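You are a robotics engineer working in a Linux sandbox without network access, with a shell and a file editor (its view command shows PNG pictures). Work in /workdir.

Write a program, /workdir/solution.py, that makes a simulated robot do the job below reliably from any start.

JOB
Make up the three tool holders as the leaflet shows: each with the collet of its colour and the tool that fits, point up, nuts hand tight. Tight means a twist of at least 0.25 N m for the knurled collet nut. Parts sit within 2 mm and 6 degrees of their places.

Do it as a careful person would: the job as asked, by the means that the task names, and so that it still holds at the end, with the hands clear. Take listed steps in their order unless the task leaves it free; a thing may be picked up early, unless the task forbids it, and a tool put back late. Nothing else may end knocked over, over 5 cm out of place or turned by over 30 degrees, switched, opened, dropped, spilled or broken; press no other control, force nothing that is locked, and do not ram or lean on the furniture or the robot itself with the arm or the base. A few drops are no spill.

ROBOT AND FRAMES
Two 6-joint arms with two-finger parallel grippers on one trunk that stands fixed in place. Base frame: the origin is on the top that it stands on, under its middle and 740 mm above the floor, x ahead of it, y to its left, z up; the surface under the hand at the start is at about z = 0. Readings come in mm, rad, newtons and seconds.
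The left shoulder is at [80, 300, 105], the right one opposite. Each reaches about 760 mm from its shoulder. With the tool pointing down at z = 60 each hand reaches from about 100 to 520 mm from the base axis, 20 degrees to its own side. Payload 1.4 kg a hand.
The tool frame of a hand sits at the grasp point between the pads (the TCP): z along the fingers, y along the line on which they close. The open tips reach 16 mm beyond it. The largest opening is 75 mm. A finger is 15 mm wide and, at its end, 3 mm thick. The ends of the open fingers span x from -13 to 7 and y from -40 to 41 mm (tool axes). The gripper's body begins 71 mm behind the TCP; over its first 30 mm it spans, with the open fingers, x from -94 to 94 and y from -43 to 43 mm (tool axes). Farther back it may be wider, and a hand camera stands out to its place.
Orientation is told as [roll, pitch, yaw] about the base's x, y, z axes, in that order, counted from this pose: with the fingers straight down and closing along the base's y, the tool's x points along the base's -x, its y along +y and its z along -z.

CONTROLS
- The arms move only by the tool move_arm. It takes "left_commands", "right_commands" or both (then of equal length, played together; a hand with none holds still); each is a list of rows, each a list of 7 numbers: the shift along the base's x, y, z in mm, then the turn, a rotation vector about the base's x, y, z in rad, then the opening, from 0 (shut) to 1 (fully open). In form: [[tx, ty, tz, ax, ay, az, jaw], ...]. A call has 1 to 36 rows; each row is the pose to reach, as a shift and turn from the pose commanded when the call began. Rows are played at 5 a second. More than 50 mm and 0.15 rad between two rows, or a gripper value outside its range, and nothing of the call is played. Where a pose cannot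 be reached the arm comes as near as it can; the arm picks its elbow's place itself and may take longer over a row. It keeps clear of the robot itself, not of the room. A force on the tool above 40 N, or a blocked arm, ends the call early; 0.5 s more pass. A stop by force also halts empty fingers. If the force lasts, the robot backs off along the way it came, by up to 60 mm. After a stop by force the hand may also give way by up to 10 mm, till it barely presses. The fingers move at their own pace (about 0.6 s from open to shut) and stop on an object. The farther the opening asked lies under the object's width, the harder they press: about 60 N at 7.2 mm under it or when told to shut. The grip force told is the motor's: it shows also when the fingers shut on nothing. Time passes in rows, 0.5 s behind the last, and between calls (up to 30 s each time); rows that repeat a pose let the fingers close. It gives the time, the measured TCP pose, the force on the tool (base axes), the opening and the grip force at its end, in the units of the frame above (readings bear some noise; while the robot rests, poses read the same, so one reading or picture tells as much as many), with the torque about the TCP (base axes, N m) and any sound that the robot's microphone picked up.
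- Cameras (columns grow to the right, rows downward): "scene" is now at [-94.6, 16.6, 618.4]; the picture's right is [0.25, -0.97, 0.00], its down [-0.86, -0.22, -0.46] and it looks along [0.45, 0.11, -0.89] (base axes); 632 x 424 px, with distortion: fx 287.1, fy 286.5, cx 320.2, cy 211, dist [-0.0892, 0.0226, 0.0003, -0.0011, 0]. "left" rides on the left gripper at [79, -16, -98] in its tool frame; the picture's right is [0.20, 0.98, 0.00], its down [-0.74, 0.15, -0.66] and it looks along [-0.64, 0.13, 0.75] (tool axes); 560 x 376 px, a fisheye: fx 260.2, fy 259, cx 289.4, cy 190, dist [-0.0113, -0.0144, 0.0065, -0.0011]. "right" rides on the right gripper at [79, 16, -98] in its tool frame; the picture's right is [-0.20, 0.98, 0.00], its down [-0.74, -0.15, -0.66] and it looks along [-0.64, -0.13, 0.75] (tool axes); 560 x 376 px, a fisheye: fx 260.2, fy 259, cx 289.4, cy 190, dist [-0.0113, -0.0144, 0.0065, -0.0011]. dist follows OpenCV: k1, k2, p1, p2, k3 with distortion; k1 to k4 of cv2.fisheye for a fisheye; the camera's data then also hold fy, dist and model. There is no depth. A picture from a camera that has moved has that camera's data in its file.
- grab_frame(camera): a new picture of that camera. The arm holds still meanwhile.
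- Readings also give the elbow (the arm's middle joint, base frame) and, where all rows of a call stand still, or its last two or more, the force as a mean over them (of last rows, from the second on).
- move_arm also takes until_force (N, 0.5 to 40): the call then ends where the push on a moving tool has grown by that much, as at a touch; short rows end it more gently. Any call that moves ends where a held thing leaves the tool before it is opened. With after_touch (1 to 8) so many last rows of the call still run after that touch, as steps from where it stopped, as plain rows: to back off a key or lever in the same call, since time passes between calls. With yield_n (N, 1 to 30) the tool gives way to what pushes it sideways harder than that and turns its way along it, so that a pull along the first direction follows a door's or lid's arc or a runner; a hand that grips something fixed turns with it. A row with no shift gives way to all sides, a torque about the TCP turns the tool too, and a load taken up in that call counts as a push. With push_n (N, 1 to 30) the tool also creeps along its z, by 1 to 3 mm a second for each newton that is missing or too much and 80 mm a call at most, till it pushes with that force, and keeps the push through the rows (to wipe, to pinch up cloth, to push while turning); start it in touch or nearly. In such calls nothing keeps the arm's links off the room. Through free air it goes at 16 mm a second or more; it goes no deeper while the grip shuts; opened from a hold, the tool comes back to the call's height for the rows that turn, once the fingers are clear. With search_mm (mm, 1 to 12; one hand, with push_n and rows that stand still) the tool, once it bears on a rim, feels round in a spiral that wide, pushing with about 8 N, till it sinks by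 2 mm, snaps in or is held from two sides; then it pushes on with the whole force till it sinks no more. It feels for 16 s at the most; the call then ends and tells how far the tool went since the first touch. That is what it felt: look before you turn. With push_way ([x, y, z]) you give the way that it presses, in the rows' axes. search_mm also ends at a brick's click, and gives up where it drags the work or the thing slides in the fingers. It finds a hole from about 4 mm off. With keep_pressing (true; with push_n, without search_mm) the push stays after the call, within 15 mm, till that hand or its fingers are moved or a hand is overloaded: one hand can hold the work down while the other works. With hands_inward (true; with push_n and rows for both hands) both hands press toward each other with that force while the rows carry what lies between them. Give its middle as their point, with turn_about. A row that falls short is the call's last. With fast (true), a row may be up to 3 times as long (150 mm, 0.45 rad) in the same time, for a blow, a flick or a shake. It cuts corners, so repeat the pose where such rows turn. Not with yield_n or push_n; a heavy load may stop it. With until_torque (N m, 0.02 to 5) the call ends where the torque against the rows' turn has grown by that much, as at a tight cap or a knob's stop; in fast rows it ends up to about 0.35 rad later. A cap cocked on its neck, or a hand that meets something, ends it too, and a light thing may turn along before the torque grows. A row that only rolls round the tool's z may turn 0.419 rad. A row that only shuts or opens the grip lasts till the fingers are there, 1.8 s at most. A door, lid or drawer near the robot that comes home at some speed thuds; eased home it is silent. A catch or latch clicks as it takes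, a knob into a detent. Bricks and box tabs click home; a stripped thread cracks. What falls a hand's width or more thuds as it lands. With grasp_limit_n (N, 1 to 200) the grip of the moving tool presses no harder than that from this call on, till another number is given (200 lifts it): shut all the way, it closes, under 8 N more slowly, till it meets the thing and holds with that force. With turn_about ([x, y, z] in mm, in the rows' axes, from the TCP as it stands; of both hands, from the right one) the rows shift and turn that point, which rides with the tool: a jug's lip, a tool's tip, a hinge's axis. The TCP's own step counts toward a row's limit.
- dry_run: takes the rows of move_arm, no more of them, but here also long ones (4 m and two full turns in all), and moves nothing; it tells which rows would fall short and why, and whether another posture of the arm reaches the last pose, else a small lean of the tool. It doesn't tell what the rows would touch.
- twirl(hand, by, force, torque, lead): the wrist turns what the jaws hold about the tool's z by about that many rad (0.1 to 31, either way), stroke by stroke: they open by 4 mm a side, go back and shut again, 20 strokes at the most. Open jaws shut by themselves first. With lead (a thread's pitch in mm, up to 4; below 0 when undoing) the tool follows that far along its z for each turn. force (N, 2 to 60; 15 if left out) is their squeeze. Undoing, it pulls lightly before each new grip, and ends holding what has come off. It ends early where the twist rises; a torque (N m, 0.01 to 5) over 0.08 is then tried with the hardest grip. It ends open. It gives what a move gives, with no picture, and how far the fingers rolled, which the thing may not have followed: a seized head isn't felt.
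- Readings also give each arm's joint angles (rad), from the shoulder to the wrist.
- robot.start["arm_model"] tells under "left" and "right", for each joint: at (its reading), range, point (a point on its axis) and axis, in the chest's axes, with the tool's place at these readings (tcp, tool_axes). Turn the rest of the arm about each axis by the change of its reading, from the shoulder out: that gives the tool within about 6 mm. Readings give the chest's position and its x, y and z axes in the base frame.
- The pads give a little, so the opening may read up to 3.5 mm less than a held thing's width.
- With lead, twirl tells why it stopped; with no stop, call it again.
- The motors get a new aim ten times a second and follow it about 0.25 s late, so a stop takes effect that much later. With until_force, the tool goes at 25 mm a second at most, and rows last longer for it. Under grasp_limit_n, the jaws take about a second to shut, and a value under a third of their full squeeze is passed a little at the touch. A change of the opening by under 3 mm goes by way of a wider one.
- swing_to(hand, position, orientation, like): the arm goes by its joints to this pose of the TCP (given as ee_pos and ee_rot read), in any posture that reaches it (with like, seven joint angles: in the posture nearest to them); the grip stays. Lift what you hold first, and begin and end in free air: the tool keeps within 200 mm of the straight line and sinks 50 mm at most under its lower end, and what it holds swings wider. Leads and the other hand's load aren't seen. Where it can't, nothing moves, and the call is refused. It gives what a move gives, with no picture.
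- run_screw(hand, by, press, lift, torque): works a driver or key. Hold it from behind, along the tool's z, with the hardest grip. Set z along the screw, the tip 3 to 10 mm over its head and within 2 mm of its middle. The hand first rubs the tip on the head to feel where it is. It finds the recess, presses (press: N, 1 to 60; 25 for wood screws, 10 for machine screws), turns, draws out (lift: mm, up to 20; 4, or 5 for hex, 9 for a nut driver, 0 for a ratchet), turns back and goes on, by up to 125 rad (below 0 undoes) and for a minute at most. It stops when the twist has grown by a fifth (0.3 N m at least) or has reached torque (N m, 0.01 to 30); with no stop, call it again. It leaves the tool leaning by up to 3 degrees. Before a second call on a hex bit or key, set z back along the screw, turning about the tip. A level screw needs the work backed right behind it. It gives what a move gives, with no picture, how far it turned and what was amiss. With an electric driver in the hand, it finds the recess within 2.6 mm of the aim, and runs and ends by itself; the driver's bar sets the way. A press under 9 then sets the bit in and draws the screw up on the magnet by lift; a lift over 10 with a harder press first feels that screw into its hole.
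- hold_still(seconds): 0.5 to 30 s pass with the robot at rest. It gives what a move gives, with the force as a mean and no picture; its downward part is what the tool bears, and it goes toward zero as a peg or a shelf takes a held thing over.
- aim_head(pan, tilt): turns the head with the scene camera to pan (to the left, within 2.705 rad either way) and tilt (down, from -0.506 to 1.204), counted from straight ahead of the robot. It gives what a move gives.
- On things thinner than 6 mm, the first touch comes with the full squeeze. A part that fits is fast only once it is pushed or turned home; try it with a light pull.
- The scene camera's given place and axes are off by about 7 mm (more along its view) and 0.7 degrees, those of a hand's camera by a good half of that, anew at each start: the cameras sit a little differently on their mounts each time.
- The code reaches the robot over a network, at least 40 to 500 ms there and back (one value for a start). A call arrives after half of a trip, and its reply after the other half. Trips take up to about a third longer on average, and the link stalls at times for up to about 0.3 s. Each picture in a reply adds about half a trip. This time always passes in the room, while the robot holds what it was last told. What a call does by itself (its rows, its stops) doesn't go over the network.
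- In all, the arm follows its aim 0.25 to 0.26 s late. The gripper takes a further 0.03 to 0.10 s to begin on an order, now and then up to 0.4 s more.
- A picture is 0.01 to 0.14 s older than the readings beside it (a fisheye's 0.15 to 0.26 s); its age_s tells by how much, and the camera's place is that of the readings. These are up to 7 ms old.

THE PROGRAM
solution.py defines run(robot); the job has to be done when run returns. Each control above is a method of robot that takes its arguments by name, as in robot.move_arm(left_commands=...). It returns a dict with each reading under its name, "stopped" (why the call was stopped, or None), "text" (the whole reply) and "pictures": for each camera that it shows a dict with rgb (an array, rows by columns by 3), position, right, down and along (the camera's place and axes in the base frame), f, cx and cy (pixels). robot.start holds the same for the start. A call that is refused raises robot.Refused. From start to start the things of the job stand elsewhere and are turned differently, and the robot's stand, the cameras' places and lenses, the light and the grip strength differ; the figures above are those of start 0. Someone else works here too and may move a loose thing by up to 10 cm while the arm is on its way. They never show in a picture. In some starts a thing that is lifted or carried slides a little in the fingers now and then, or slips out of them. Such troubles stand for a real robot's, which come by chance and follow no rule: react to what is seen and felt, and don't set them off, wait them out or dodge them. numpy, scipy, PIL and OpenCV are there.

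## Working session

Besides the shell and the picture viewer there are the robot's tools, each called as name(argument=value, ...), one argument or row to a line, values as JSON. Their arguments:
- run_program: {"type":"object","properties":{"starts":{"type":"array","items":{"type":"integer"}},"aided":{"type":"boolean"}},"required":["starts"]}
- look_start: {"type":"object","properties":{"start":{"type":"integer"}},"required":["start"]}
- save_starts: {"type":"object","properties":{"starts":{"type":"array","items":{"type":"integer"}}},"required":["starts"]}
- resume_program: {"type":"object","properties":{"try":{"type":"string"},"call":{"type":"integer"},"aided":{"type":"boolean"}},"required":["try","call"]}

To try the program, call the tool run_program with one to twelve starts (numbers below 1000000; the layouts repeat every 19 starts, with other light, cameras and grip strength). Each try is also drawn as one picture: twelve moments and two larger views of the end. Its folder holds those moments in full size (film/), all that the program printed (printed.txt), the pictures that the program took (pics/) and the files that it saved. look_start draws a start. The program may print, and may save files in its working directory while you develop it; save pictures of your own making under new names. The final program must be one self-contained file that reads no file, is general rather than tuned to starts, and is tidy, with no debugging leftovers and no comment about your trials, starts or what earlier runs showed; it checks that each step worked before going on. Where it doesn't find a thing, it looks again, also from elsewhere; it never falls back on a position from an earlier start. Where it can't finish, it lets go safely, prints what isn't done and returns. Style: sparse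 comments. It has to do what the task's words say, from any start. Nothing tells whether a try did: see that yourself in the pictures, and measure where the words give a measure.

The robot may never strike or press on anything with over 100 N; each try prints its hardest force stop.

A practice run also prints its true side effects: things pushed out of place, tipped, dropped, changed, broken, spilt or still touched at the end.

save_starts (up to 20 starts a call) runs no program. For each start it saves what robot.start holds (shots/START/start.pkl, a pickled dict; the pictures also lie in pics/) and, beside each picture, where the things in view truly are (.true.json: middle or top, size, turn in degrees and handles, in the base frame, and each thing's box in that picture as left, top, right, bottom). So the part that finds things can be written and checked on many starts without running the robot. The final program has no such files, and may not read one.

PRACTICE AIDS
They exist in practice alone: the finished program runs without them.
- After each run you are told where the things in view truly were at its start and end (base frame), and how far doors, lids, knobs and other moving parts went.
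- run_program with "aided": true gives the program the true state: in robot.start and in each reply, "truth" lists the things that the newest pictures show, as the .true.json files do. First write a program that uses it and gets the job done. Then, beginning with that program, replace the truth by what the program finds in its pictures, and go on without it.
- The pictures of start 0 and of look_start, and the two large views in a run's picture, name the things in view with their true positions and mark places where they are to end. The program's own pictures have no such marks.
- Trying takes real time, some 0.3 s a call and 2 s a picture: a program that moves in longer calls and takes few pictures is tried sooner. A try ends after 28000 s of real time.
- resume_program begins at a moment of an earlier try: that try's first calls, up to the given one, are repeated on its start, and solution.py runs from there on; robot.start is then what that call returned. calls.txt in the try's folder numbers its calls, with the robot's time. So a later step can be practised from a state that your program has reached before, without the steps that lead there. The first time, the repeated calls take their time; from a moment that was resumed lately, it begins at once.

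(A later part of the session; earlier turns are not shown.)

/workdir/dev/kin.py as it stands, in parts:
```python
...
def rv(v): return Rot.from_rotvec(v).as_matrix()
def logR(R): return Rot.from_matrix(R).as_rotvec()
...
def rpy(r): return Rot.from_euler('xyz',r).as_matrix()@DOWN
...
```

```bash
cd /workdir; cat > dev/ex_base.py <<'E'
import pickle,time
class X:
    def __init__(s,robot):
        s.r=robot;s.last=robot.start;s.log=[];s.n=0
        s.jaw={'left':1,'right':1}
        s.log.append(('start',None,robot.start))
    def call(s,name,**k):
        o=getattr(s.r,name)(**k)
        s.log.append((name,k,o))
        if 'left_ee_pos' in o or 'right_ee_pos' in o: s.last={**s.last,**o}
        return o
    def pose(s,h): return np.array(s.last[h+'_ee_pos']),rpy(s.last[h+'_ee_rot'])
    def rel(s,h,d,w=(0,0,0),jaw=None,step=30,hold=0,**k):
        d=np.array(d,float);w=np.array(w,float)
        if jaw is not None:s.jaw[h]=jaw
        n=int(max(1,np.ceil(np.linalg.norm(d)/step),np.ceil(np.linalg.norm(w)/.12)))
        rows=[[*map(float,d*i/n),*map(float,w*i/n),s.jaw[h]] for i in list(range(1,n+1))+[n]*hold]
        return s.call('move_arm',**{h+'_commands':rows},**k)
    def go(s,h,p,R,**k):
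        p0,R0=s.pose(h)
        o=s.rel(h,np.array(p)-p0,logR(R@R0.T),**k)
        p1,R1=s.pose(h)
        print('go',h,np.round(p,1),'err',(p1-p).round(1),np.degrees(logR(R1@R.T)).round(1),o['stopped'],o[h+'_wrist_force'],o['t'])
        return o
    def pic(s,c): return s.call('grab_frame',camera=c)['pictures'][c]
    def save(s): pickle.dump(s.log,open('log.pkl','wb'))
def aim(h,p,pitch,roll=0):
    b=np.array([60,300 if h=='left' else -300])
    yaw=np.arctan2(p[1]-b[1],p[0]-b[0])
    return rpy([0,pitch,yaw])@rv([0,0,roll])
E
cat > dev/ex1.py <<'E'
def run(robot):
    x=X(robot)
    try:
        print([k for k in dir(robot) if not k.startswith('_')])
        def G(h,p,pitch):
            return x.go(h,p,aim(h,p,pitch))
        o=G('right',[330,-300,200],-.3);print(o['text'],o.keys(),o['pictures'].keys())
        G('left',[330,300,200],-.3)
        o=x.call('grab_frame',camera='right');print(o['text'],o.keys())
        print(o.get('truth'))
        o=x.call('aim_head',pan=-.2,tilt=.75);print(o['text'],o['pictures'].keys())
        x.go('right',[420,-170,200],rpy([0,-.3,.3]));x.pic('right')
        x.go('right',[450,-170,260],rpy([0,-.7,.3]));x.pic('right')
        G('right',[290,-190,170],-.1);x.pic('right')
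        G('right',[290,-190,135],0);x.pic('right')
        G('right',[250,-130,140],-.1);x.pic('right')
        G('right',[230,-290,150],-.1);x.pic('right')
        G('right',[200,-290,120],0);x.pic('right')
        G('left',[369,256,120],0);x.pic('left')
        G('left',[369,256,50],0);x.pic('left')
        G('left',[369,256,40],-.5);x.pic('left')
        G('left',[369,256,120],-.1)
        G('left',[391,65,120],-.1);x.pic('left')
        G('left',[391,65,60],0);x.pic('left')
        G('left',[391,65,45],-.6);x.pic('left')
        G('left',[391,65,170],-.6)
        G('left',[270,30,160],-.6);x.pic('left')
        x.pic('scene')
    finally: x.save()
E
cat dev/kin.py dev/ex_base.py dev/ex1.py > solution.py
```

```text
(no output)
```

run_program(
  starts=[1],
  aided=true,
)

```text
start 1: the program ran to its end; ended at 32 s after 35 calls; force stops 0; side effects: none; picture: runs/003_start1/film.png
truly, at the start (base frame, mm): red-ringed collet middle [155.0, -57.0, 17.0], turned -158.0 degrees; thin end mill middle [217.0, -340.0, 37.0], turned -70.0 degrees; yellow-ringed collet middle [391.0, 65.0, 17.0], turned -151.0 degrees; spotting drill middle [180.0, -234.0, 41.0], turned -70.0 degrees; blue-ringed collet middle [395.0, -31.0, 17.0], turned 67.0 degrees; thick end mill middle [199.0, -287.0, 46.0], turned -70.0 degrees; knurled collet nut middle [540.0, 249.0, 11.0], turned -62.0 degrees; knurled collet nut middle [369.0, 256.0, 11.0], turned 27.0 degrees; knurled collet nut middle [382.0, -238.0, 11.0], turned 159.0 degrees; collet block middle [285.0, 190.0, 9.0], turned -90.0 degrees; tool block middle [199.0, -287.0, 13.0], turned -70.0 degrees; leaflet middle [600.0, -141.0, 133.0], turned -72.0 degrees; magnifying glass middle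 [670.0, 360.0, 9.0], turned -70.0 degrees; calculator middle [670.0, -580.0, 10.0], turned -102.0 degrees
truly, at the end (base frame, mm): red-ringed collet middle [155.0, -57.0, 17.0], turned -158.0 degrees; thin end mill middle [217.0, -340.0, 37.0], turned -70.0 degrees; yellow-ringed collet middle [391.0, 65.0, 17.0], turned -151.0 degrees; spotting drill middle [180.0, -234.0, 41.0], turned -70.0 degrees; blue-ringed collet middle [395.0, -31.0, 17.0], turned 67.0 degrees; thick end mill middle [199.0, -287.0, 46.0], turned -70.0 degrees; knurled collet nut middle [540.0, 249.0, 11.0], turned -62.0 degrees; knurled collet nut middle [369.0, 256.0, 11.0], turned 27.0 degrees; knurled collet nut middle [382.0, -238.0, 11.0], turned 159.0 degrees; tool block middle [199.0, -287.0, 13.0], turned -70.0 degrees; collet block middle [285.0, 190.0, 9.0], turned -90.0 degrees; leaflet middle [600.0, -141.0, 133.0], turned -72.0 degrees
0, 'foot_top_z': [0.0, 26.0]}, {'name': 'leaflet', 'centre': [600.0, -141.0, 133.0], 'size': [420.0, 193.0, 265.0], 'yaw': -72.0, 'tilt': 0, 'foot_top_z': [0.0, 265.0]}, {'name': 'magnifying glass', 'centre': [670.0, 360.0, 9.0], 'size': [190.0, 83.0, 18.0], 'yaw': -70.0, 'tilt': 0, 'foot_top_z': [0.0, 18.0], 'handles': [[654.0, 405.0, 9.0]]}]
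t: 4.5
left_ee_pos: [331.4, 298.2, 199.5]
left_ee_rot: [-0.004, -0.304, 0.0]
left_wrist_force: [-0.2, -0.3, 0.1]
left_ft_torque: [-0.01, -0.02, 0.02]
left_finger_gap: 75.1
left_gripper_force: 0.1
left_joint angles: [0.005, -0.075, 0.0, 1.59, 1.323, 1.567, 0.005]
left_elbow: [61.0, 300.6, 368.0]
right_ee_pos: [330.7, -298.6, 200.2]
right_ee_rot: [0.005, -0.298, -0.003]
right_wrist_force: [1.6, -0.1, 1.3]
right_ft_torque: [0.04, 0.02, -0.02]
right_finger_gap: 74.7
right_gripper_force: 0.1
right_joint angles: [0.002, -0.072, 0.0, 1.583, 1.332, 1.567, 0.005]
right_elbow: [62.5, -294.7, 367.0]
chest position: [-0.1, 0.1, 105.0]
chest axes: [[1.0, 0.0, 0.0], [0.0, 1.0, 0.0], [0.0, 0.0, 1.0]]
head pan, tilt: [-0.201, 0.75] dict_keys([])
go right [ 420 -170  200] err [-2.9 -1.5 -0.6] [-0.  -0.5 -0.3] None [-4.2, -1.6, -3.2] 6.3
go right [ 450 -170  260] err [ 0.9  3.1 -1.8] [-0.4  1.1  0.3] None [2.1, 0.9, 2.2] 7.9
go right [ 290 -190  170] err [ 6.3 -3.8  1.1] [-0.1 -1.4 -0. ] None [3.2, 0.3, 1.3] 10.2
go right [ 290 -190  135] err [-4.5 -0.9  3.2] [ 0.2 -0.1 -0.1] None [-0.1, 0.8, 1.6] 11.5
go right [ 250 -130  140] err [-0.8  2.7 -3.1] [-0.1  0.9  0. ] None [2.9, 1.3, 1.8] 12.9
go right [ 230 -290  150] err [3.4 1.  1.5] [-0.2 -0.7  0.1] None [-1.1, 1.4, -0.6] 14.9
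go right [ 200 -290  120] err [-3.8 -1.   0.3] [-0.1  0.4  0.2] None [-0.4, -0.4, 0.8] 16.2
go left [369 256 120] err [-3.9  3.8 -0.7] [ 0.4 -0.1  0.3] None [-3.4, 1.4, -1.3] 17.8
go left [369 256  50] err [ 5.4 -0.1  6.2] [ 0.  -0.6  0. ] None [-0.2, 0.5, 0.4] 19.2
go left [369 256  40] err [-1.4 -0.6 -4.2] [-0.1  1.1 -0.2] None [2.9, -1.3, 0.4] 21.1
go left [369 256 120] err [-3.2  0.2 -1.4] [-0.1 -0.5 -0.4] None [-3.7, 0.0, -1.7] 22.7
go left [391  65 120] err [ 1.2 -1.5  4.1] [-0.3 -0.2  0.4] None [2.9, -1.7, 2.3] 24.7
go left [391  65  60] err [ 0.1 -1.5  3.3] [-0.1 -0.3 -0.2] None [-3.1, 2.2, -0.2] 26.1
go left [391  65  45] err [ 0.2 -0.1 -8.7] [0.7 1.1 0.2] None [2.9, -1.0, 0.1] 27.9
go left [391  65 170] err [-1.   2.  -6.5] [ 0.3  0.4 -0.1] None [-0.1, 0.6, -2.9] 29.8
go left [270  30 160] err [2.1 0.2 7.7] [-0.4 -0.2 -0.1] None [2.1, -1.3, 1.3] 31.4
```

```bash
cd /workdir; ls -R runs/003_start1 | tr '\n' ' '; cut -c1-300 runs/003_start1/printed.txt | head -50; head -5 runs/003_start1/calls.txt | cut -c1-300
```

```text
runs/003_start1: calls.txt film film.png log.pkl pics printed.txt solution.py  runs/003_start1/film: 00_0s.png 01_6s.png 02_6s.png 03_11s.png 04_18s.png 05_18s.png 06_25s.png 07_25s.png 08_30s.png 09_32s.png 10_32s.png 11_32s.png  runs/003_start1/pics: 000_left.json 000_left.png 000_right.json 000_right.png 000_scene.json 000_scene.png 003_right.json 003_right.png 007_right.json 007_right.png 009_right.json 009_right.png 011_right.json 011_right.png 014_right.json 014_right.png 016_right.json 016_right.png 018_right.json 018_right.png 020_right.json 020_right.png 023_left.json 023_left.png 025_left.json 025_left.png 027_left.json 027_left.png 031_left.json 031_left.png 033_left.json 033_left.png 035_left.json 035_left.png 039_left.json 039_left.png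 040_scene.json 040_scene.png ['Refused', 'start']
go right [ 330 -300  200] err [0.8 1.5 0.2] [0.3 0.1 0. ] None [1.7, -0.5, 2.1] 1.4
t: 1.4
left_ee_pos: [394.7, 295.9, 115.2]
left_ee_rot: [-0.005, 0.026, 0.0]
left_wrist_force: [-0.1, -0.1, 0.0]
left_ft_torque: [0.01, 0.02, 0.02]
left_finger_gap: 75.1
left_gripper_force: 0.0
left_joint angles: [0.009, 0.442, 0.0, 1.326, 1.398, 1.566, 0.009]
left_elbow: [192.2, 298.8, 344.5]
right_ee_pos: [330.8, -298.5, 200.2]
right_ee_rot: [0.005, -0.298, -0.001]
right_wrist_force: [1.7, -0.5, 2.1]
right_ft_torque: [0.04, 0.03, 0.02]
right_finger_gap: 74.7
right_gripper_force: 0.0
right_joint angles: [0.003, -0.072, 0.0, 1.583, 1.332, 1.567, 0.005]
right_elbow: [62.5, -294.7, 367.0]
right joints allow a turn about the tool's z of: [2.094, -2.094]
chest position: [-0.1, 0.1, 105.0]
chest axes: [[1.0, 0.0, 0.0], [0.0, 1.0, 0.0], [0.0, 0.0, 1.0]]
head pan, tilt: [-0.126, 1.009] dict_keys(['stopped', 'text', 't', 'left_ee_pos', 'left_ee_rot', 'left_wrist_force', 'left_ft_torque', 'left_finger_gap', 'left_gripper_force', 'left_joint angles', 'left_elbow', 'right_ee_pos', 'right_ee_rot', 'right_wrist_force', 'right_ft_torque', 'right_finger_gap
go left [330 300 200] err [ 1.7 -1.9 -0.4] [-0.3 -0.2 -0.1] None [0.1, 0.0, -0.9] 2.9
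taken dict_keys(['stopped', 'text', 'taken', 'truth', 'pictures'])
[{'name': 'red-ringed collet', 'centre': [155.0, -57.0, 17.0], 'size': [26.0, 26.0, 34.0], 'yaw': -158.0, 'tilt': 0, 'foot_top_z': [0.0, 34.0]}, {'name': 'thin end mill', 'centre': [217.0, -340.0, 37.0], 'size': [8.0, 8.0, 66.0], 'yaw': -70.0, 'tilt': 0, 'foot_top_z': [4.0, 70.0]}, {'name': 'yellow-
t: 4.5
left_ee_pos: [331.4, 298.2, 199.5]
left_ee_rot: [-0.004, -0.304, 0.0]
left_wrist_force: [-0.2, -0.3, 0.1]
left_ft_torque: [-0.01, -0.02, 0.02]
left_finger_gap: 75.1
left_gripper_force: 0.1
left_joint angles: [0.005, -0.075, 0.0, 1.59, 1.323, 1.567, 0.005]
left_elbow: [61.0, 300.6, 368.0]
right_ee_pos: [330.7, -298.6, 200.2]
right_ee_rot: [0.005, -0.298, -0.003]
right_wrist_force: [1.6, -0.1, 1.3]
right_ft_torque: [0.04, 0.02, -0.02]
right_finger_gap: 74.7
right_gripper_force: 0.1
right_joint angles: [0.002, -0.072, 0.0, 1.583, 1.332, 1.567, 0.005]
right_elbow: [62.5, -294.7, 367.0]
chest position: [-0.1, 0.1, 105.0]
chest axes: [[1.0, 0.0, 0.0], [0.0, 1.0, 0.0], [0.0, 0.0, 1.0]]
head pan, tilt: [-0.201, 0.75] dict_keys([])
go right [ 420 -170  200] err [-2.9 -1.5 -0.6] [-0.  -0.5 -0.3] None [-4.2, -1.6, -3.2] 6.3
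go right [ 450 -170  260] err [ 0.9  3.1 -1.8] [-0.4  1.1  0.3] None [2.1, 0.9, 2.2] 7.9
go right [ 290 -190  170] err [ 6.3 -3.8  1.1] [-0.1 -1.4 -0. ] None [3.2, 0.3, 1.3] 10.2
go right [ 290 -190  135] err [-4.5 -0.9  3.2] [ 0.2 -0.1 -0.1] None [-0.1, 0.8, 1.6] 11.5
1 1.4 s move_arm
2 2.9 s move_arm
3 3.1 s grab_frame
4 4.5 s aim_head
5 6.3 s move_arm
```

View /workdir/runs/003_start1/film.png

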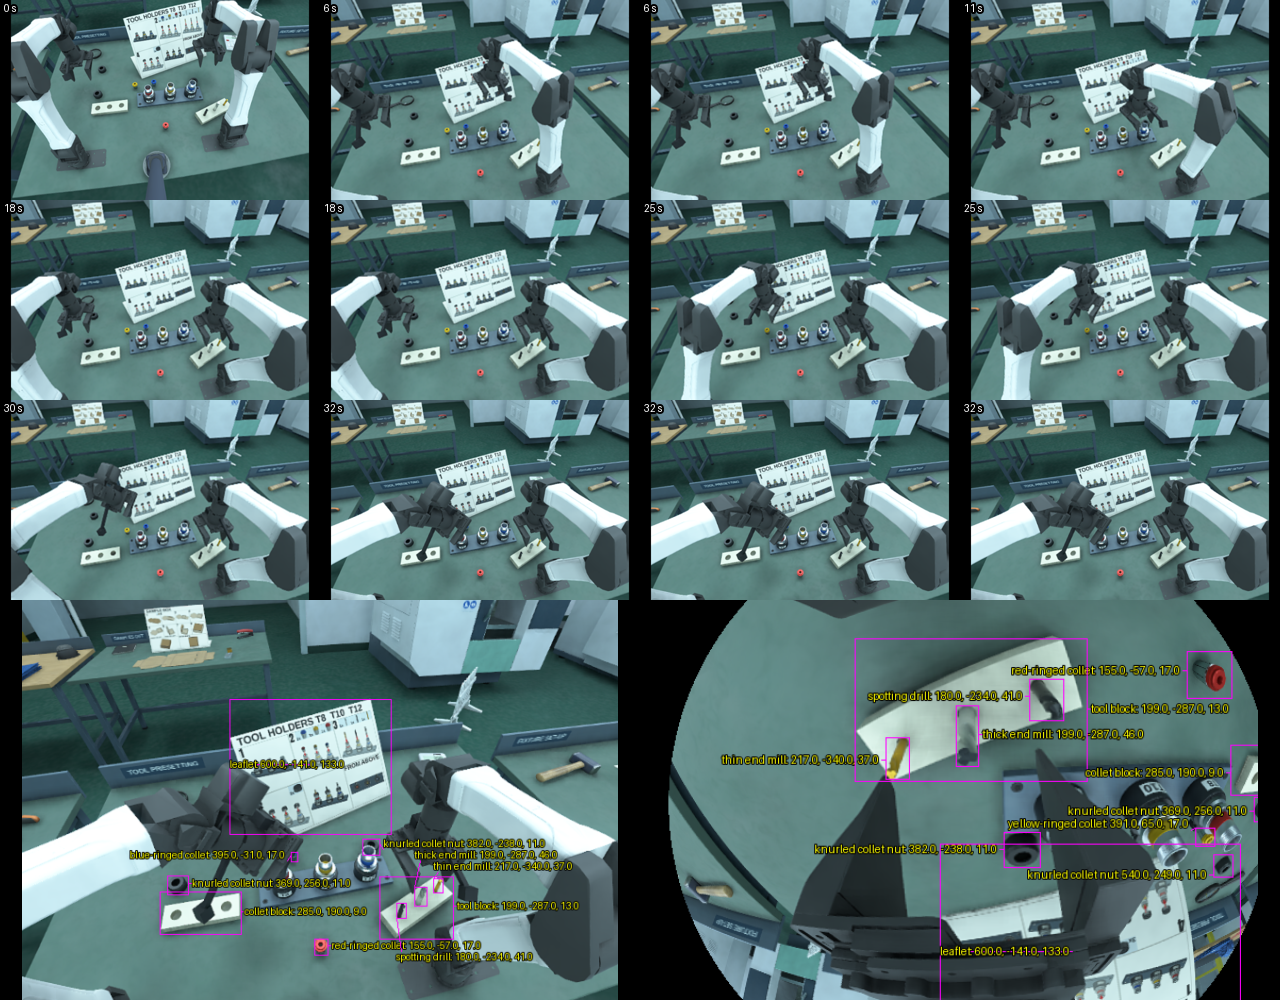

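```bash
cd /workdir; cat > dev/mont.py <<'E'
import sys,cv2,numpy as np,glob,os
def mont(ims,out,cols=2,labels=None):
    h=max(i.shape[0] for i in ims);w=max(i.shape[1] for i in ims)
    rows=(len(ims)+cols-1)//cols
    o=np.zeros((h*rows,w*cols,3),np.uint8)
    for k,i in enumerate(ims):
        y,x=k//cols*h,k%cols*w
        o[y:y+i.shape[0],x:x+i.shape[1]]=i
        if labels: cv2.putText(o,str(labels[k]),(x+3,y+14),0,.5,(0,255,255),1)
    cv2.imwrite(out,o)
if __name__=='__main__':
    # mont.py run out cols scale crop ids...
    run,out,cols,sc,crop=sys.argv[1:6]
    d=glob.glob(f'runs/{run}*')[0]
    fs=[f for i in sys.argv[6:] for f in sorted(glob.glob(f'{d}/pics/{int(i):03d}_*.png'))]
    ims=[]
    for f in fs:
        im=cv2.imread(f)
        if crop!='-':
            a=[int(v) for v in crop.split(',')];im=im[a[1]:a[3],a[0]:a[2]]
        if 'scene' not in f: im=im[::-1,::-1]
        ims.append(cv2.resize(im,None,fx=float(sc),fy=float(sc),interpolation=cv2.INTER_CUBIC))
    mont(ims,'v/'+out+'.png',int(cols),[os.path.basename(f)[:-4] for f in fs])
E
python3 dev/mont.py 003 a 1 2 - 7 9;python3 dev/mont.py 003 b 2 1.5 - 11 14 16 18 20 39; python3 dev/mont.py 003 c 2 1.5 - 25 27 33 35
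```

```text
(no output)
```

View /workdir/v/a.png

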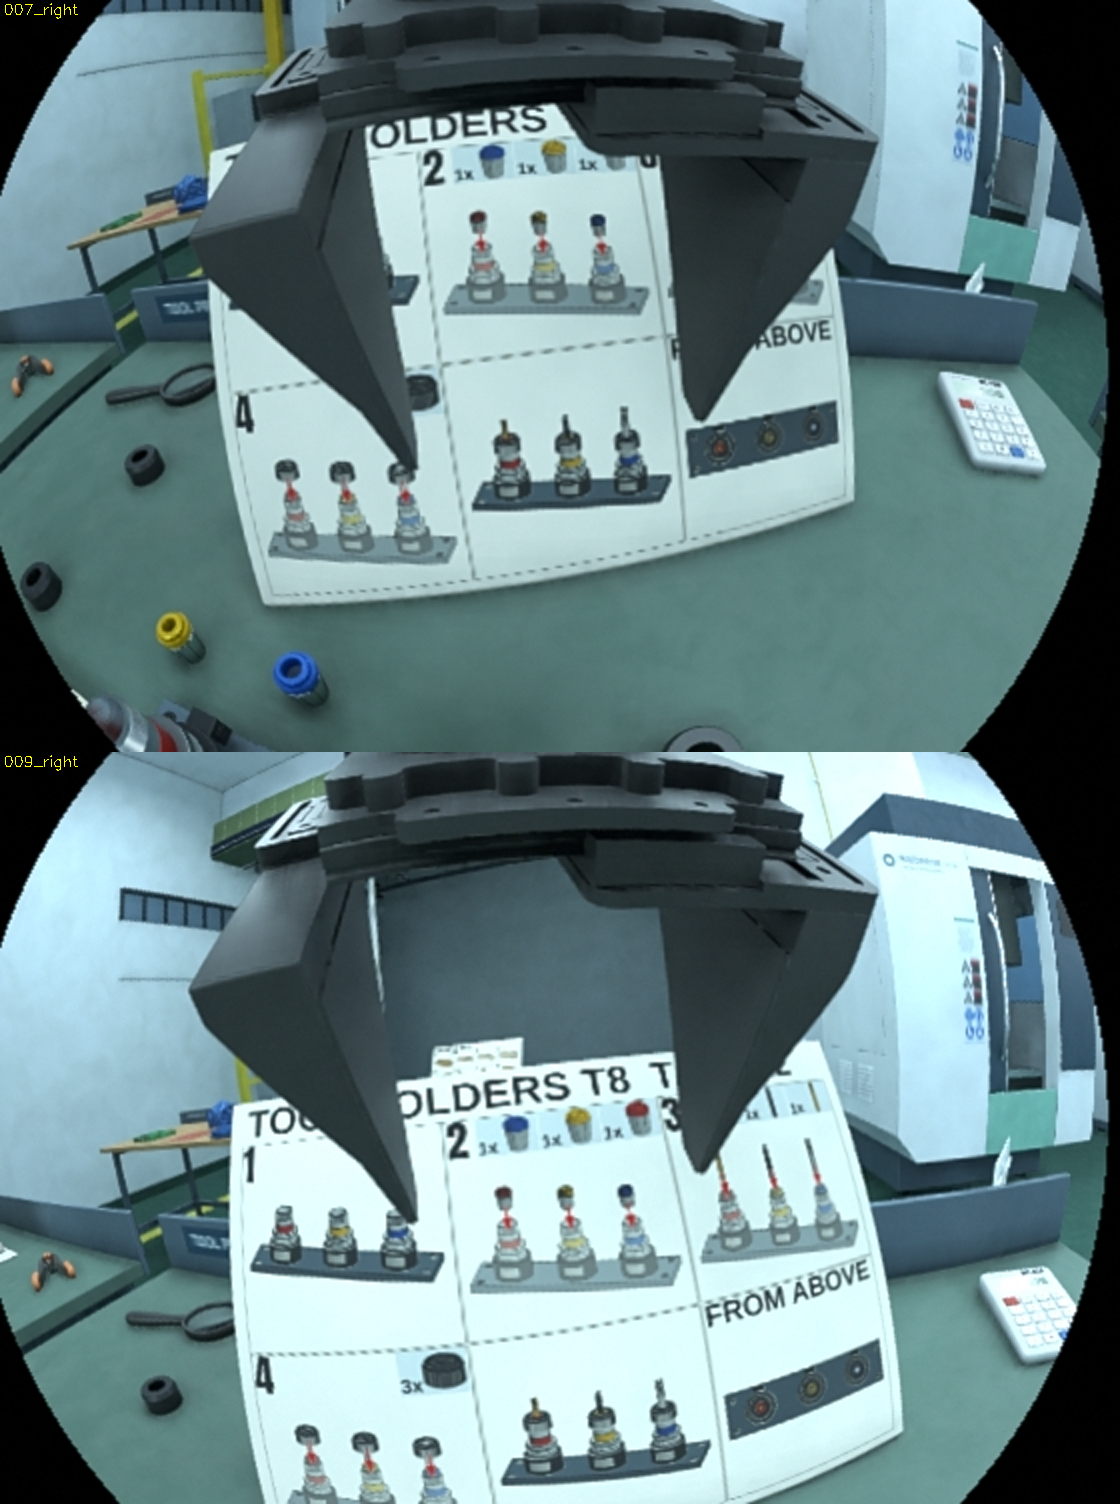

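View /workdir/v/b.png

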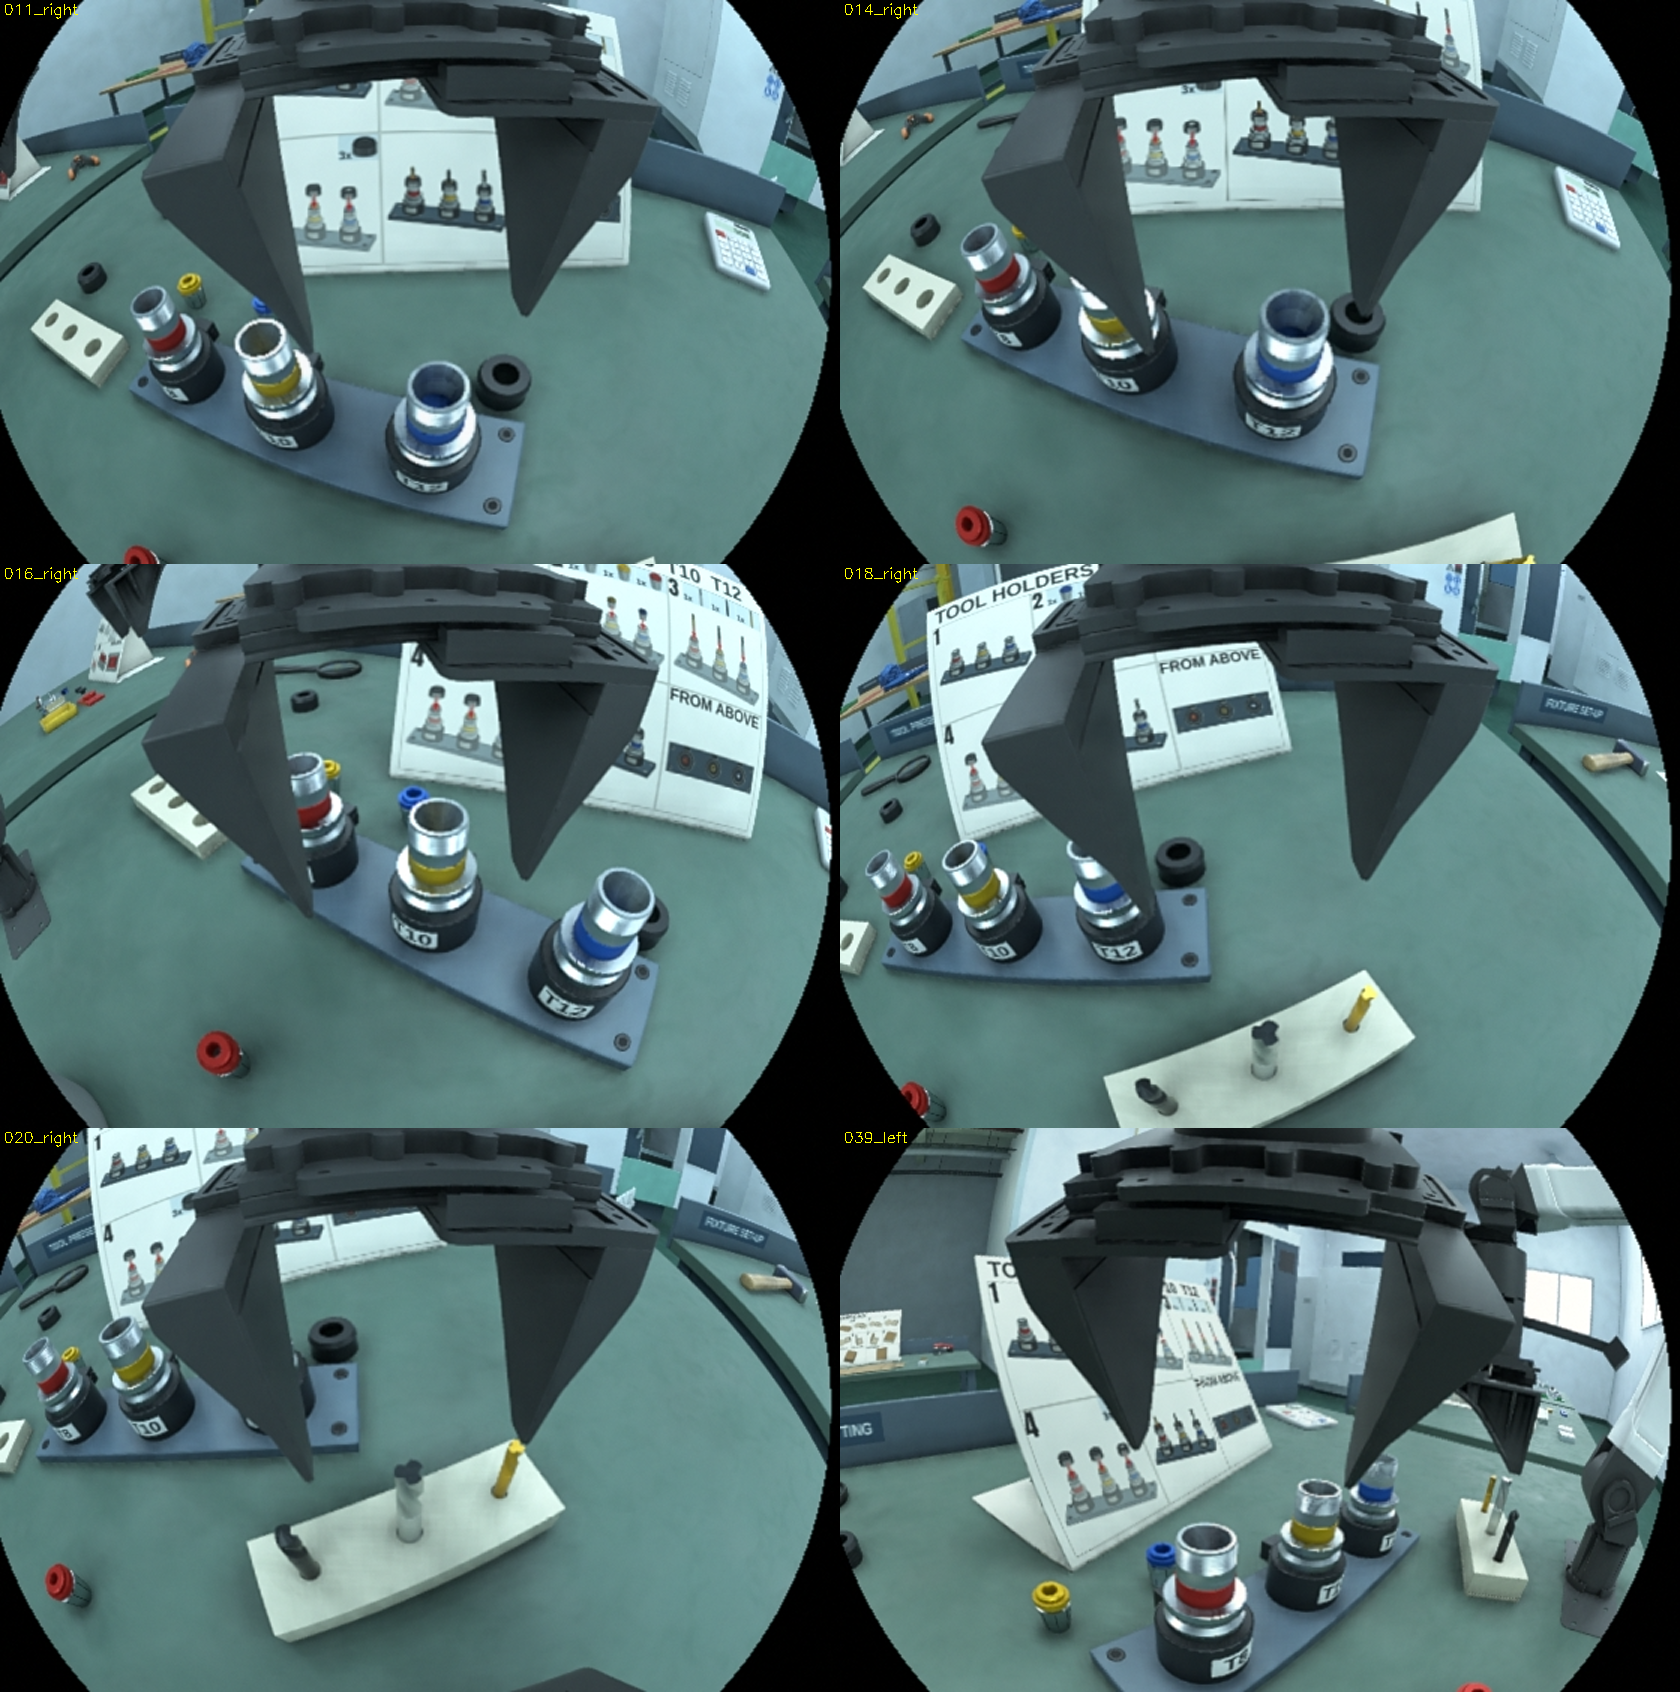

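View /workdir/v/c.png

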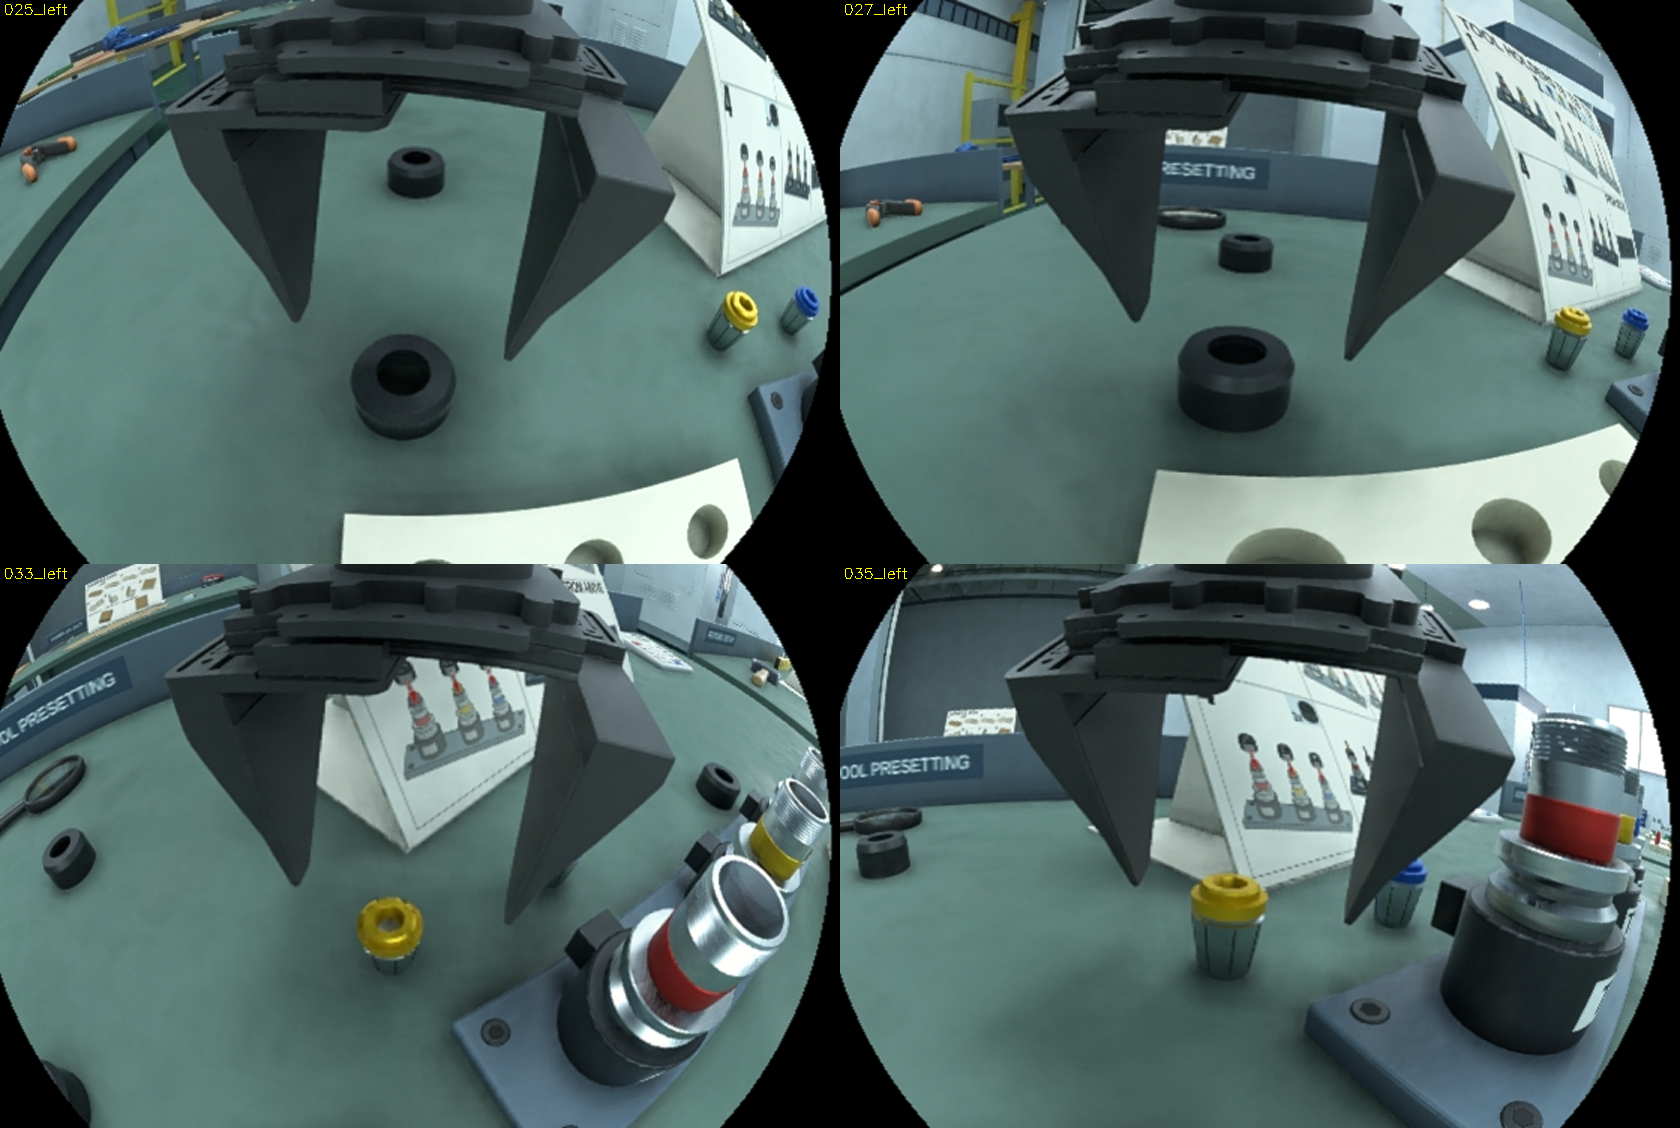

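```bash
cd /workdir; cat > dev/cam.py <<'E'
import numpy as np, cv2
from kin import *
class Cam:
    def __init__(s,p):
        s.rgb=p['rgb'];s.t=np.array(p['position'],float)
        u,_,vt=np.linalg.svd(np.array([p['right'],p['down'],p['along']]).T);s.R=u@vt
        s.f=np.array([p['f'],p.get('fy',p['f'])]);s.c=np.array([p['cx'],p['cy']]);s.k=np.array(p['dist']);s.fish=p['model']=='fisheye'
    def pix(s,X):
        X=np.asarray(X,float);k=s.k
        if s.fish:
            r=np.hypot(X[...,0],X[...,1])+1e-9;th=np.arctan2(r,X[...,2]);t2=np.minimum(th,1.6)**2
            d=th*(1+t2*(k[0]+t2*(k[1]+t2*(k[2]+t2*k[3]))))
            return X[...,:2]*(d/r)[...,None]*s.f+s.c
        z=np.maximum(X[...,2],1e-3);x=X[...,0]/z;y=X[...,1]/z;r2=x*x+y*y
        g=1+r2*(k[0]+r2*(k[1]+r2*k[4]))
        return np.stack([x*g+2*k[2]*x*y+k[3]*(r2+2*x*x),y*g+k[2]*(r2+2*y*y)+2*k[3]*x*y],-1)*s.f+s.c
    def proj(s,P,R=None,t=None):
        R=s.R if R is None else R;t=s.t if t is None else t
        return s.pix((np.asarray(P,float)-t)@R)
E
cat > /tmp/ba.py <<'E'
import sys;sys.path.insert(0,'dev')
from cam import *
import json
from scipy.optimize import least_squares
A={'011_right':((0,0),dict(RF=(506,434),RN=(492,505),LN=(143,381),cRF=(524,422),cRN=(507,525),r=(148,299),y=(260,339),b=(439,385),n3=(505,373),cy=(189,282),h3=(92,347),h2=(70,332),h1=(52,320))),
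'014_right':((840,0),dict(RF=(1360,376),RN=(1347,453),LN=(975,330),cRF=(1379,364),cRN=(1364,475),r=(982,238),b=(1294,312),cr=(972,524),h3=(924,298),h2=(901,285),h1=(882,274))),
'016_right':((0,564),dict(RF=(642,971),RN=(622,1042),cRF=(659,963),y=(438,818),b=(625,894),r=(303,768),cr=(214,1050),cb=(413,795),n1=(303,695))),
'018_right':((840,564),dict(RF=(1189,899),RN=(1189,960),cRF=(1206,888),cRN=(1210,976),r=(878,863),y=(958,855),n3=(1180,851),t12=(1265,1033),t8=(1368,993))),
'020_right':((0,1128),dict(RF=(340,1373),RN=(339,1428),LN=(47,1443),r=(36,1352),y=(116,1331),n3=(331,1331),t12=(408,1470),t8=(516,1448),cr=(57,1581))),
'039_left':((840,1128),dict(LF=(1116,1654),r=(1206,1537),y=(1319,1489),cy=(1050,1590),cb=(1161,1549),RN=(1408,1533),t8=(1493,1477))),
'033_left':((0,564),dict(LF=(495,1031),r=(747,899),y=(807,803),cy=(390,919),n3=(724,775),n1=(62,846),cLF=(452,1022))),
'035_left':((840,564),dict(LF=(1369,1010),LN=(1520,1115),cy=(1229,882),cLF=(1306,1003),n1=(881,837)))}
K=dict(n3=(382,-238,22),n1=(540,249,22),cy=(391,65,34),cb=(395,-31,34),cr=(155,-57,34),h2=(285,190,18),t12=(199,-287,87),t8=(217,-340,70))
U=dict(RF=(320,-230,12),RN=(260,-230,12),LF=(320,30,12),LN=(260,30,12),cRF=(330,-240,12),cRN=(250,-240,12),cLF=(330,40,12),r=(290,-10,100),y=(290,-100,100),b=(290,-190,100),h1=(285,240,18),h3=(285,140,18))
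cams={}
for n in A:
    p=json.load(open(f'runs/003_start1/pics/{n}.json'));p['rgb']=None;cams[n]=Cam(p)
def res(x):
    P={**K,**{k:x[3*i:3*i+3] for i,k in enumerate(U)}};o=[]
    for j,(n,(og,ob)) in enumerate(A.items()):
        d=x[3*len(U)+6*j:][:6];c=cams[n]
        for k,v in ob.items():
            uv=np.array([559,375])-((np.array(v)-og+.5)/1.5-.5)
            o+=list(c.proj(P[k],rv(d[3:]/100)@c.R,c.t+d[:3])-uv)
        o+=list(d/30)
    return np.array(o)
r=least_squares(res,np.r_[np.ravel(list(U.values())),np.zeros(6*len(A))],loss='soft_l1')
print(np.std(r.fun))
for i,k in enumerate(U):print(k,r.x[3*i:3*i+3].round(1))
out={}
for j,n in enumerate(A):
    d=r.x[3*len(U)+6*j:][:6];print(n,d[:3].round(1),np.degrees(d[3:]/100).round(2))
    out[n]=(rv(d[3:]/100)@cams[n].R,cams[n].t+d[:3])
import pickle;pickle.dump(out,open('/tmp/poses003.pkl','wb'))
E
python3 /tmp/ba.py; python3 - <<'E'
import cv2,sys
sys.path.insert(0,'/workdir/dev')
from mont import mont
def cr(n,x,y,w,h,s):
    im=cv2.imread(f'/workdir/runs/003_start1/pics/{n}.png')[::-1,::-1]
    return cv2.resize(im[y:y+h,x:x+w],None,fx=s,fy=s,interpolation=cv2.INTER_CUBIC)
mont([cr('035_left',220,195,80,90,6),cr('033_left',220,205,80,90,6),cr('027_left',215,205,96,100,5),cr('014_right',250,180,110,125,4.3),cr('016_right',240,145,110,125,4.3),cr('020_right',170,190,190,130,2.5)],'/workdir/v/a.png',3)
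E
```

```text
0.4365768682276997
RF [ 335.1 -246.8   15.5]
RN [ 281.3 -246.8   15. ]
LF [336.5  47.1  13.5]
LN [282.7  45.5  15. ]
cRF [ 349.3 -259.6   12. ]
cRN [ 270.8 -260.     9.7]
cLF [349.   59.9  12.2]
r [3.107e+02 2.000e-01 1.001e+02]
y [309.4 -99.  100.3]
b [ 309.9 -199.5   99.7]
h1 [272.  169.5  57.3]
h3 [281.5 119.6  29.1]
011_right [-2.4  3.1  2.3] [ 0.04 -0.85  2.33]
014_right [-3.1  3.5  2. ] [ 0.35 -0.96  2.13]
016_right [-1.5  4.7  2.3] [ 0.14 -0.54  2.33]
018_right [-0.2  0.   0.5] [ 0.66 -0.96  3.04]
020_right [-0.8  0.2  1. ] [ 1.16 -0.93  2.41]
039_left [-1.4 -2.3  2.5] [-0.06 -3.37 -2.71]
033_left [-0.1 -1.1  1. ] [-0.52 -1.98 -3.04]
035_left [ 1.  -1.   9.9] [ 2.73 -0.5  -2.87]
```

View /workdir/v/a.png

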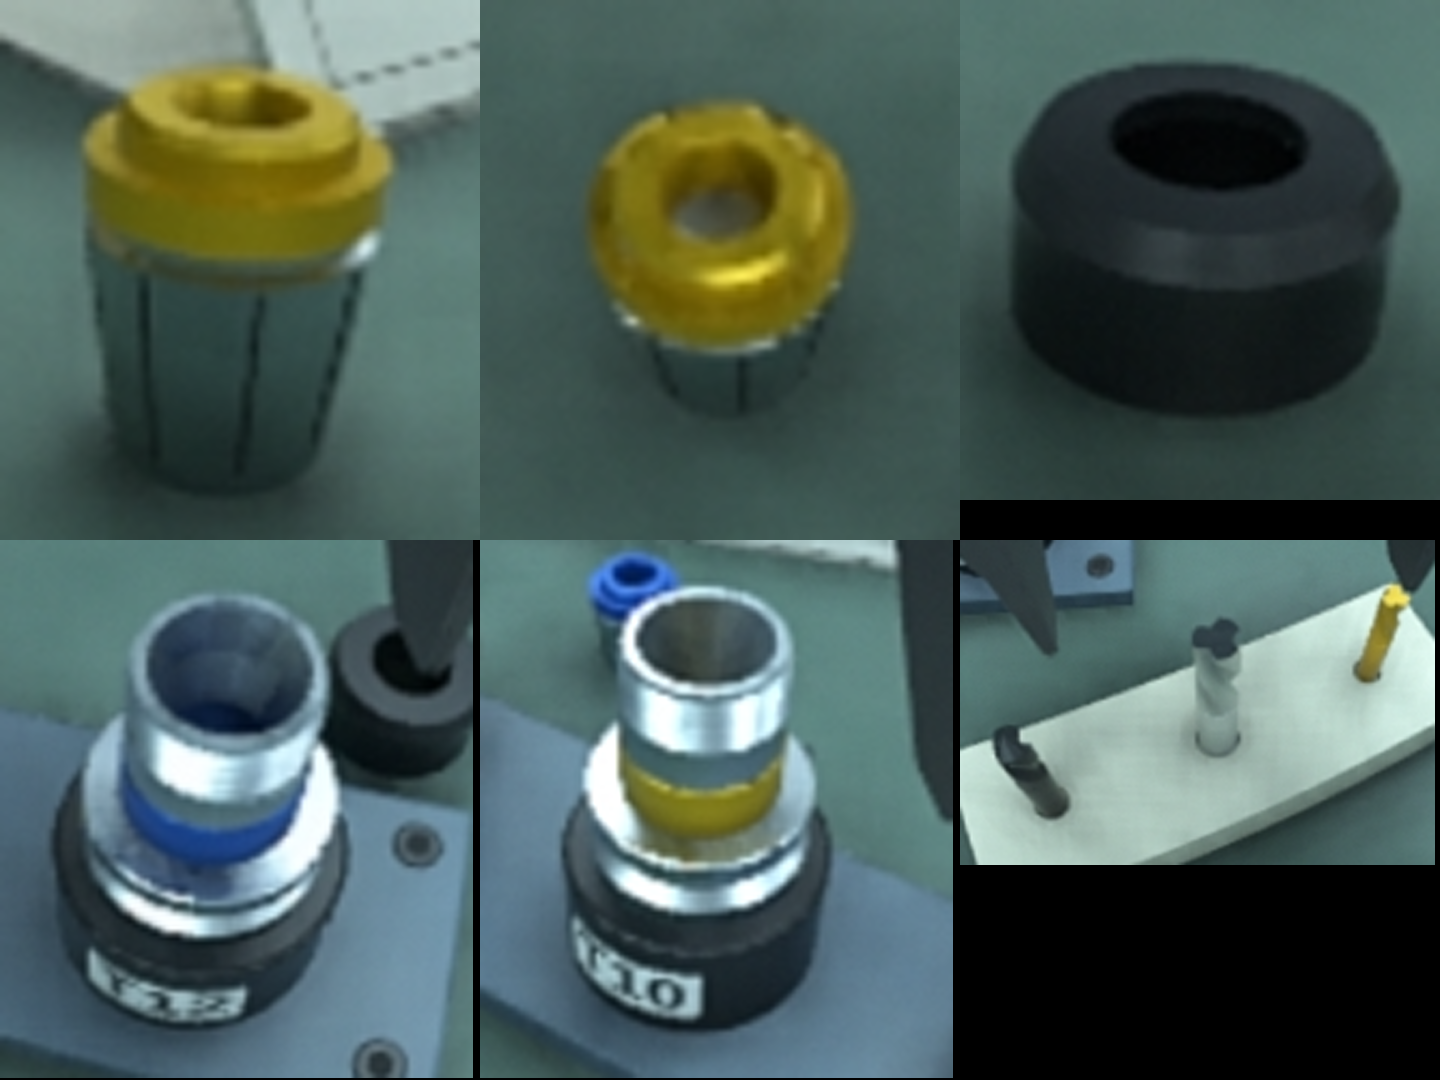

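```bash
cd /workdir; python3 - <<'E'
s=open('dev/ex_base.py').read()
s=s.replace("""        s.log.append(('start',None,robot.start))
""","""        s.log.append(('start',None,robot.start))
        s.cmd={h:s.pose(h) for h in ('left','right')}
""").replace("""        return s.call('move_arm',**{h+'_commands':rows},**k)
""","""        s.cmd[h]=(s.cmd[h][0]+d,rv(w)@s.cmd[h][1])
        return s.call('move_arm',**{h+'_commands':rows},**k)
""").replace("p0,R0=s.pose(h)","p0,R0=s.cmd[h]")
open('dev/ex_base.py','w').write(s)
E
cat > dev/ex2.py <<'E'
def run(robot):
    x=X(robot);rng=np.random.default_rng(1)
    try:
        def G(h,p,pitch,roll=0,tilt=0,**k):
            return x.go(h,p,aim(h,p,pitch,roll)@rv([tilt,0,0]),hold=1,**k)
        G('right',[330,-300,200],-.3);G('left',[330,300,200],-.3)
        for h,sg in (('right',-1),('left',1)):
            ys=[-200,-100,0] if h=='right' else [0,-60,-100]
            for y in ys:
                r=np.hypot(250,y-300*sg);p0=-max(0,(r-320)/400)
                for dz,pitch,roll,tilt in ((150,p0,0,0),(135,p0,.7,0),(135,p0,-.7,0),(170,p0-.15,0,.25),(150,p0-.35,-.2,-.25),(140,p0,0,0)):
                    G(h,[310+rng.uniform(-30,10),y+rng.uniform(-15,15),dz],pitch,roll,tilt,jaw=rng.uniform(0,1));x.pic(h)
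            G(h,[290,-100 if h=='right' else 20,140],-.1,jaw=1);x.pic(h)
            for ax in range(3):
                for d in [1]*6+[-1]*12+[1]*6:
                    o=x.rel(h,np.eye(3)[ax]*d*1.0)
                    print(ax,d,x.cmd[h][0].round(1),(x.pose(h)[0]-x.cmd[h][0]).round(1),o[h+'_ee_pos'],o[h+'_joint angles'],o[h+'_wrist_force'])
                    x.n+=1
                    if x.n%6==0 and h=='right':x.pic(h)
            G(h,[330,300*sg,200],-.3)
        G('right',[190,-130,200],-.6);G('right',[225,-140,70],-.6,jaw=1);x.pic('right')
        G('right',[250,-150,55],-.75,jaw=1);x.pic('right')
        G('right',[225,-140,200],-.6)
        x.go('right',[430,-200,150],rpy([0,-.3,.3]))
        for j in (1,.6,.35,.12,0):
            x.rel('right',[0,0,0],jaw=j,hold=3);x.pic('right')
        x.go('right',[330,-80,200],rpy([0,-.2,0]),jaw=1)
        x.go('left',[330,130,250],rpy([0,-.9,-1.3]));x.pic('left');x.pic('right')
        x.go('right',[330,-80,200],rpy([0,-.2,0])@rv([0,0,-1.5]));x.pic('left');x.pic('right')
        x.rel('right',[0,0,0],jaw=0,hold=3);x.pic('left')
        x.pic('scene')
    finally: x.save()
E
cat dev/kin.py dev/ex_base.py dev/ex2.py > solution.py
```

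```text
(no output)
```

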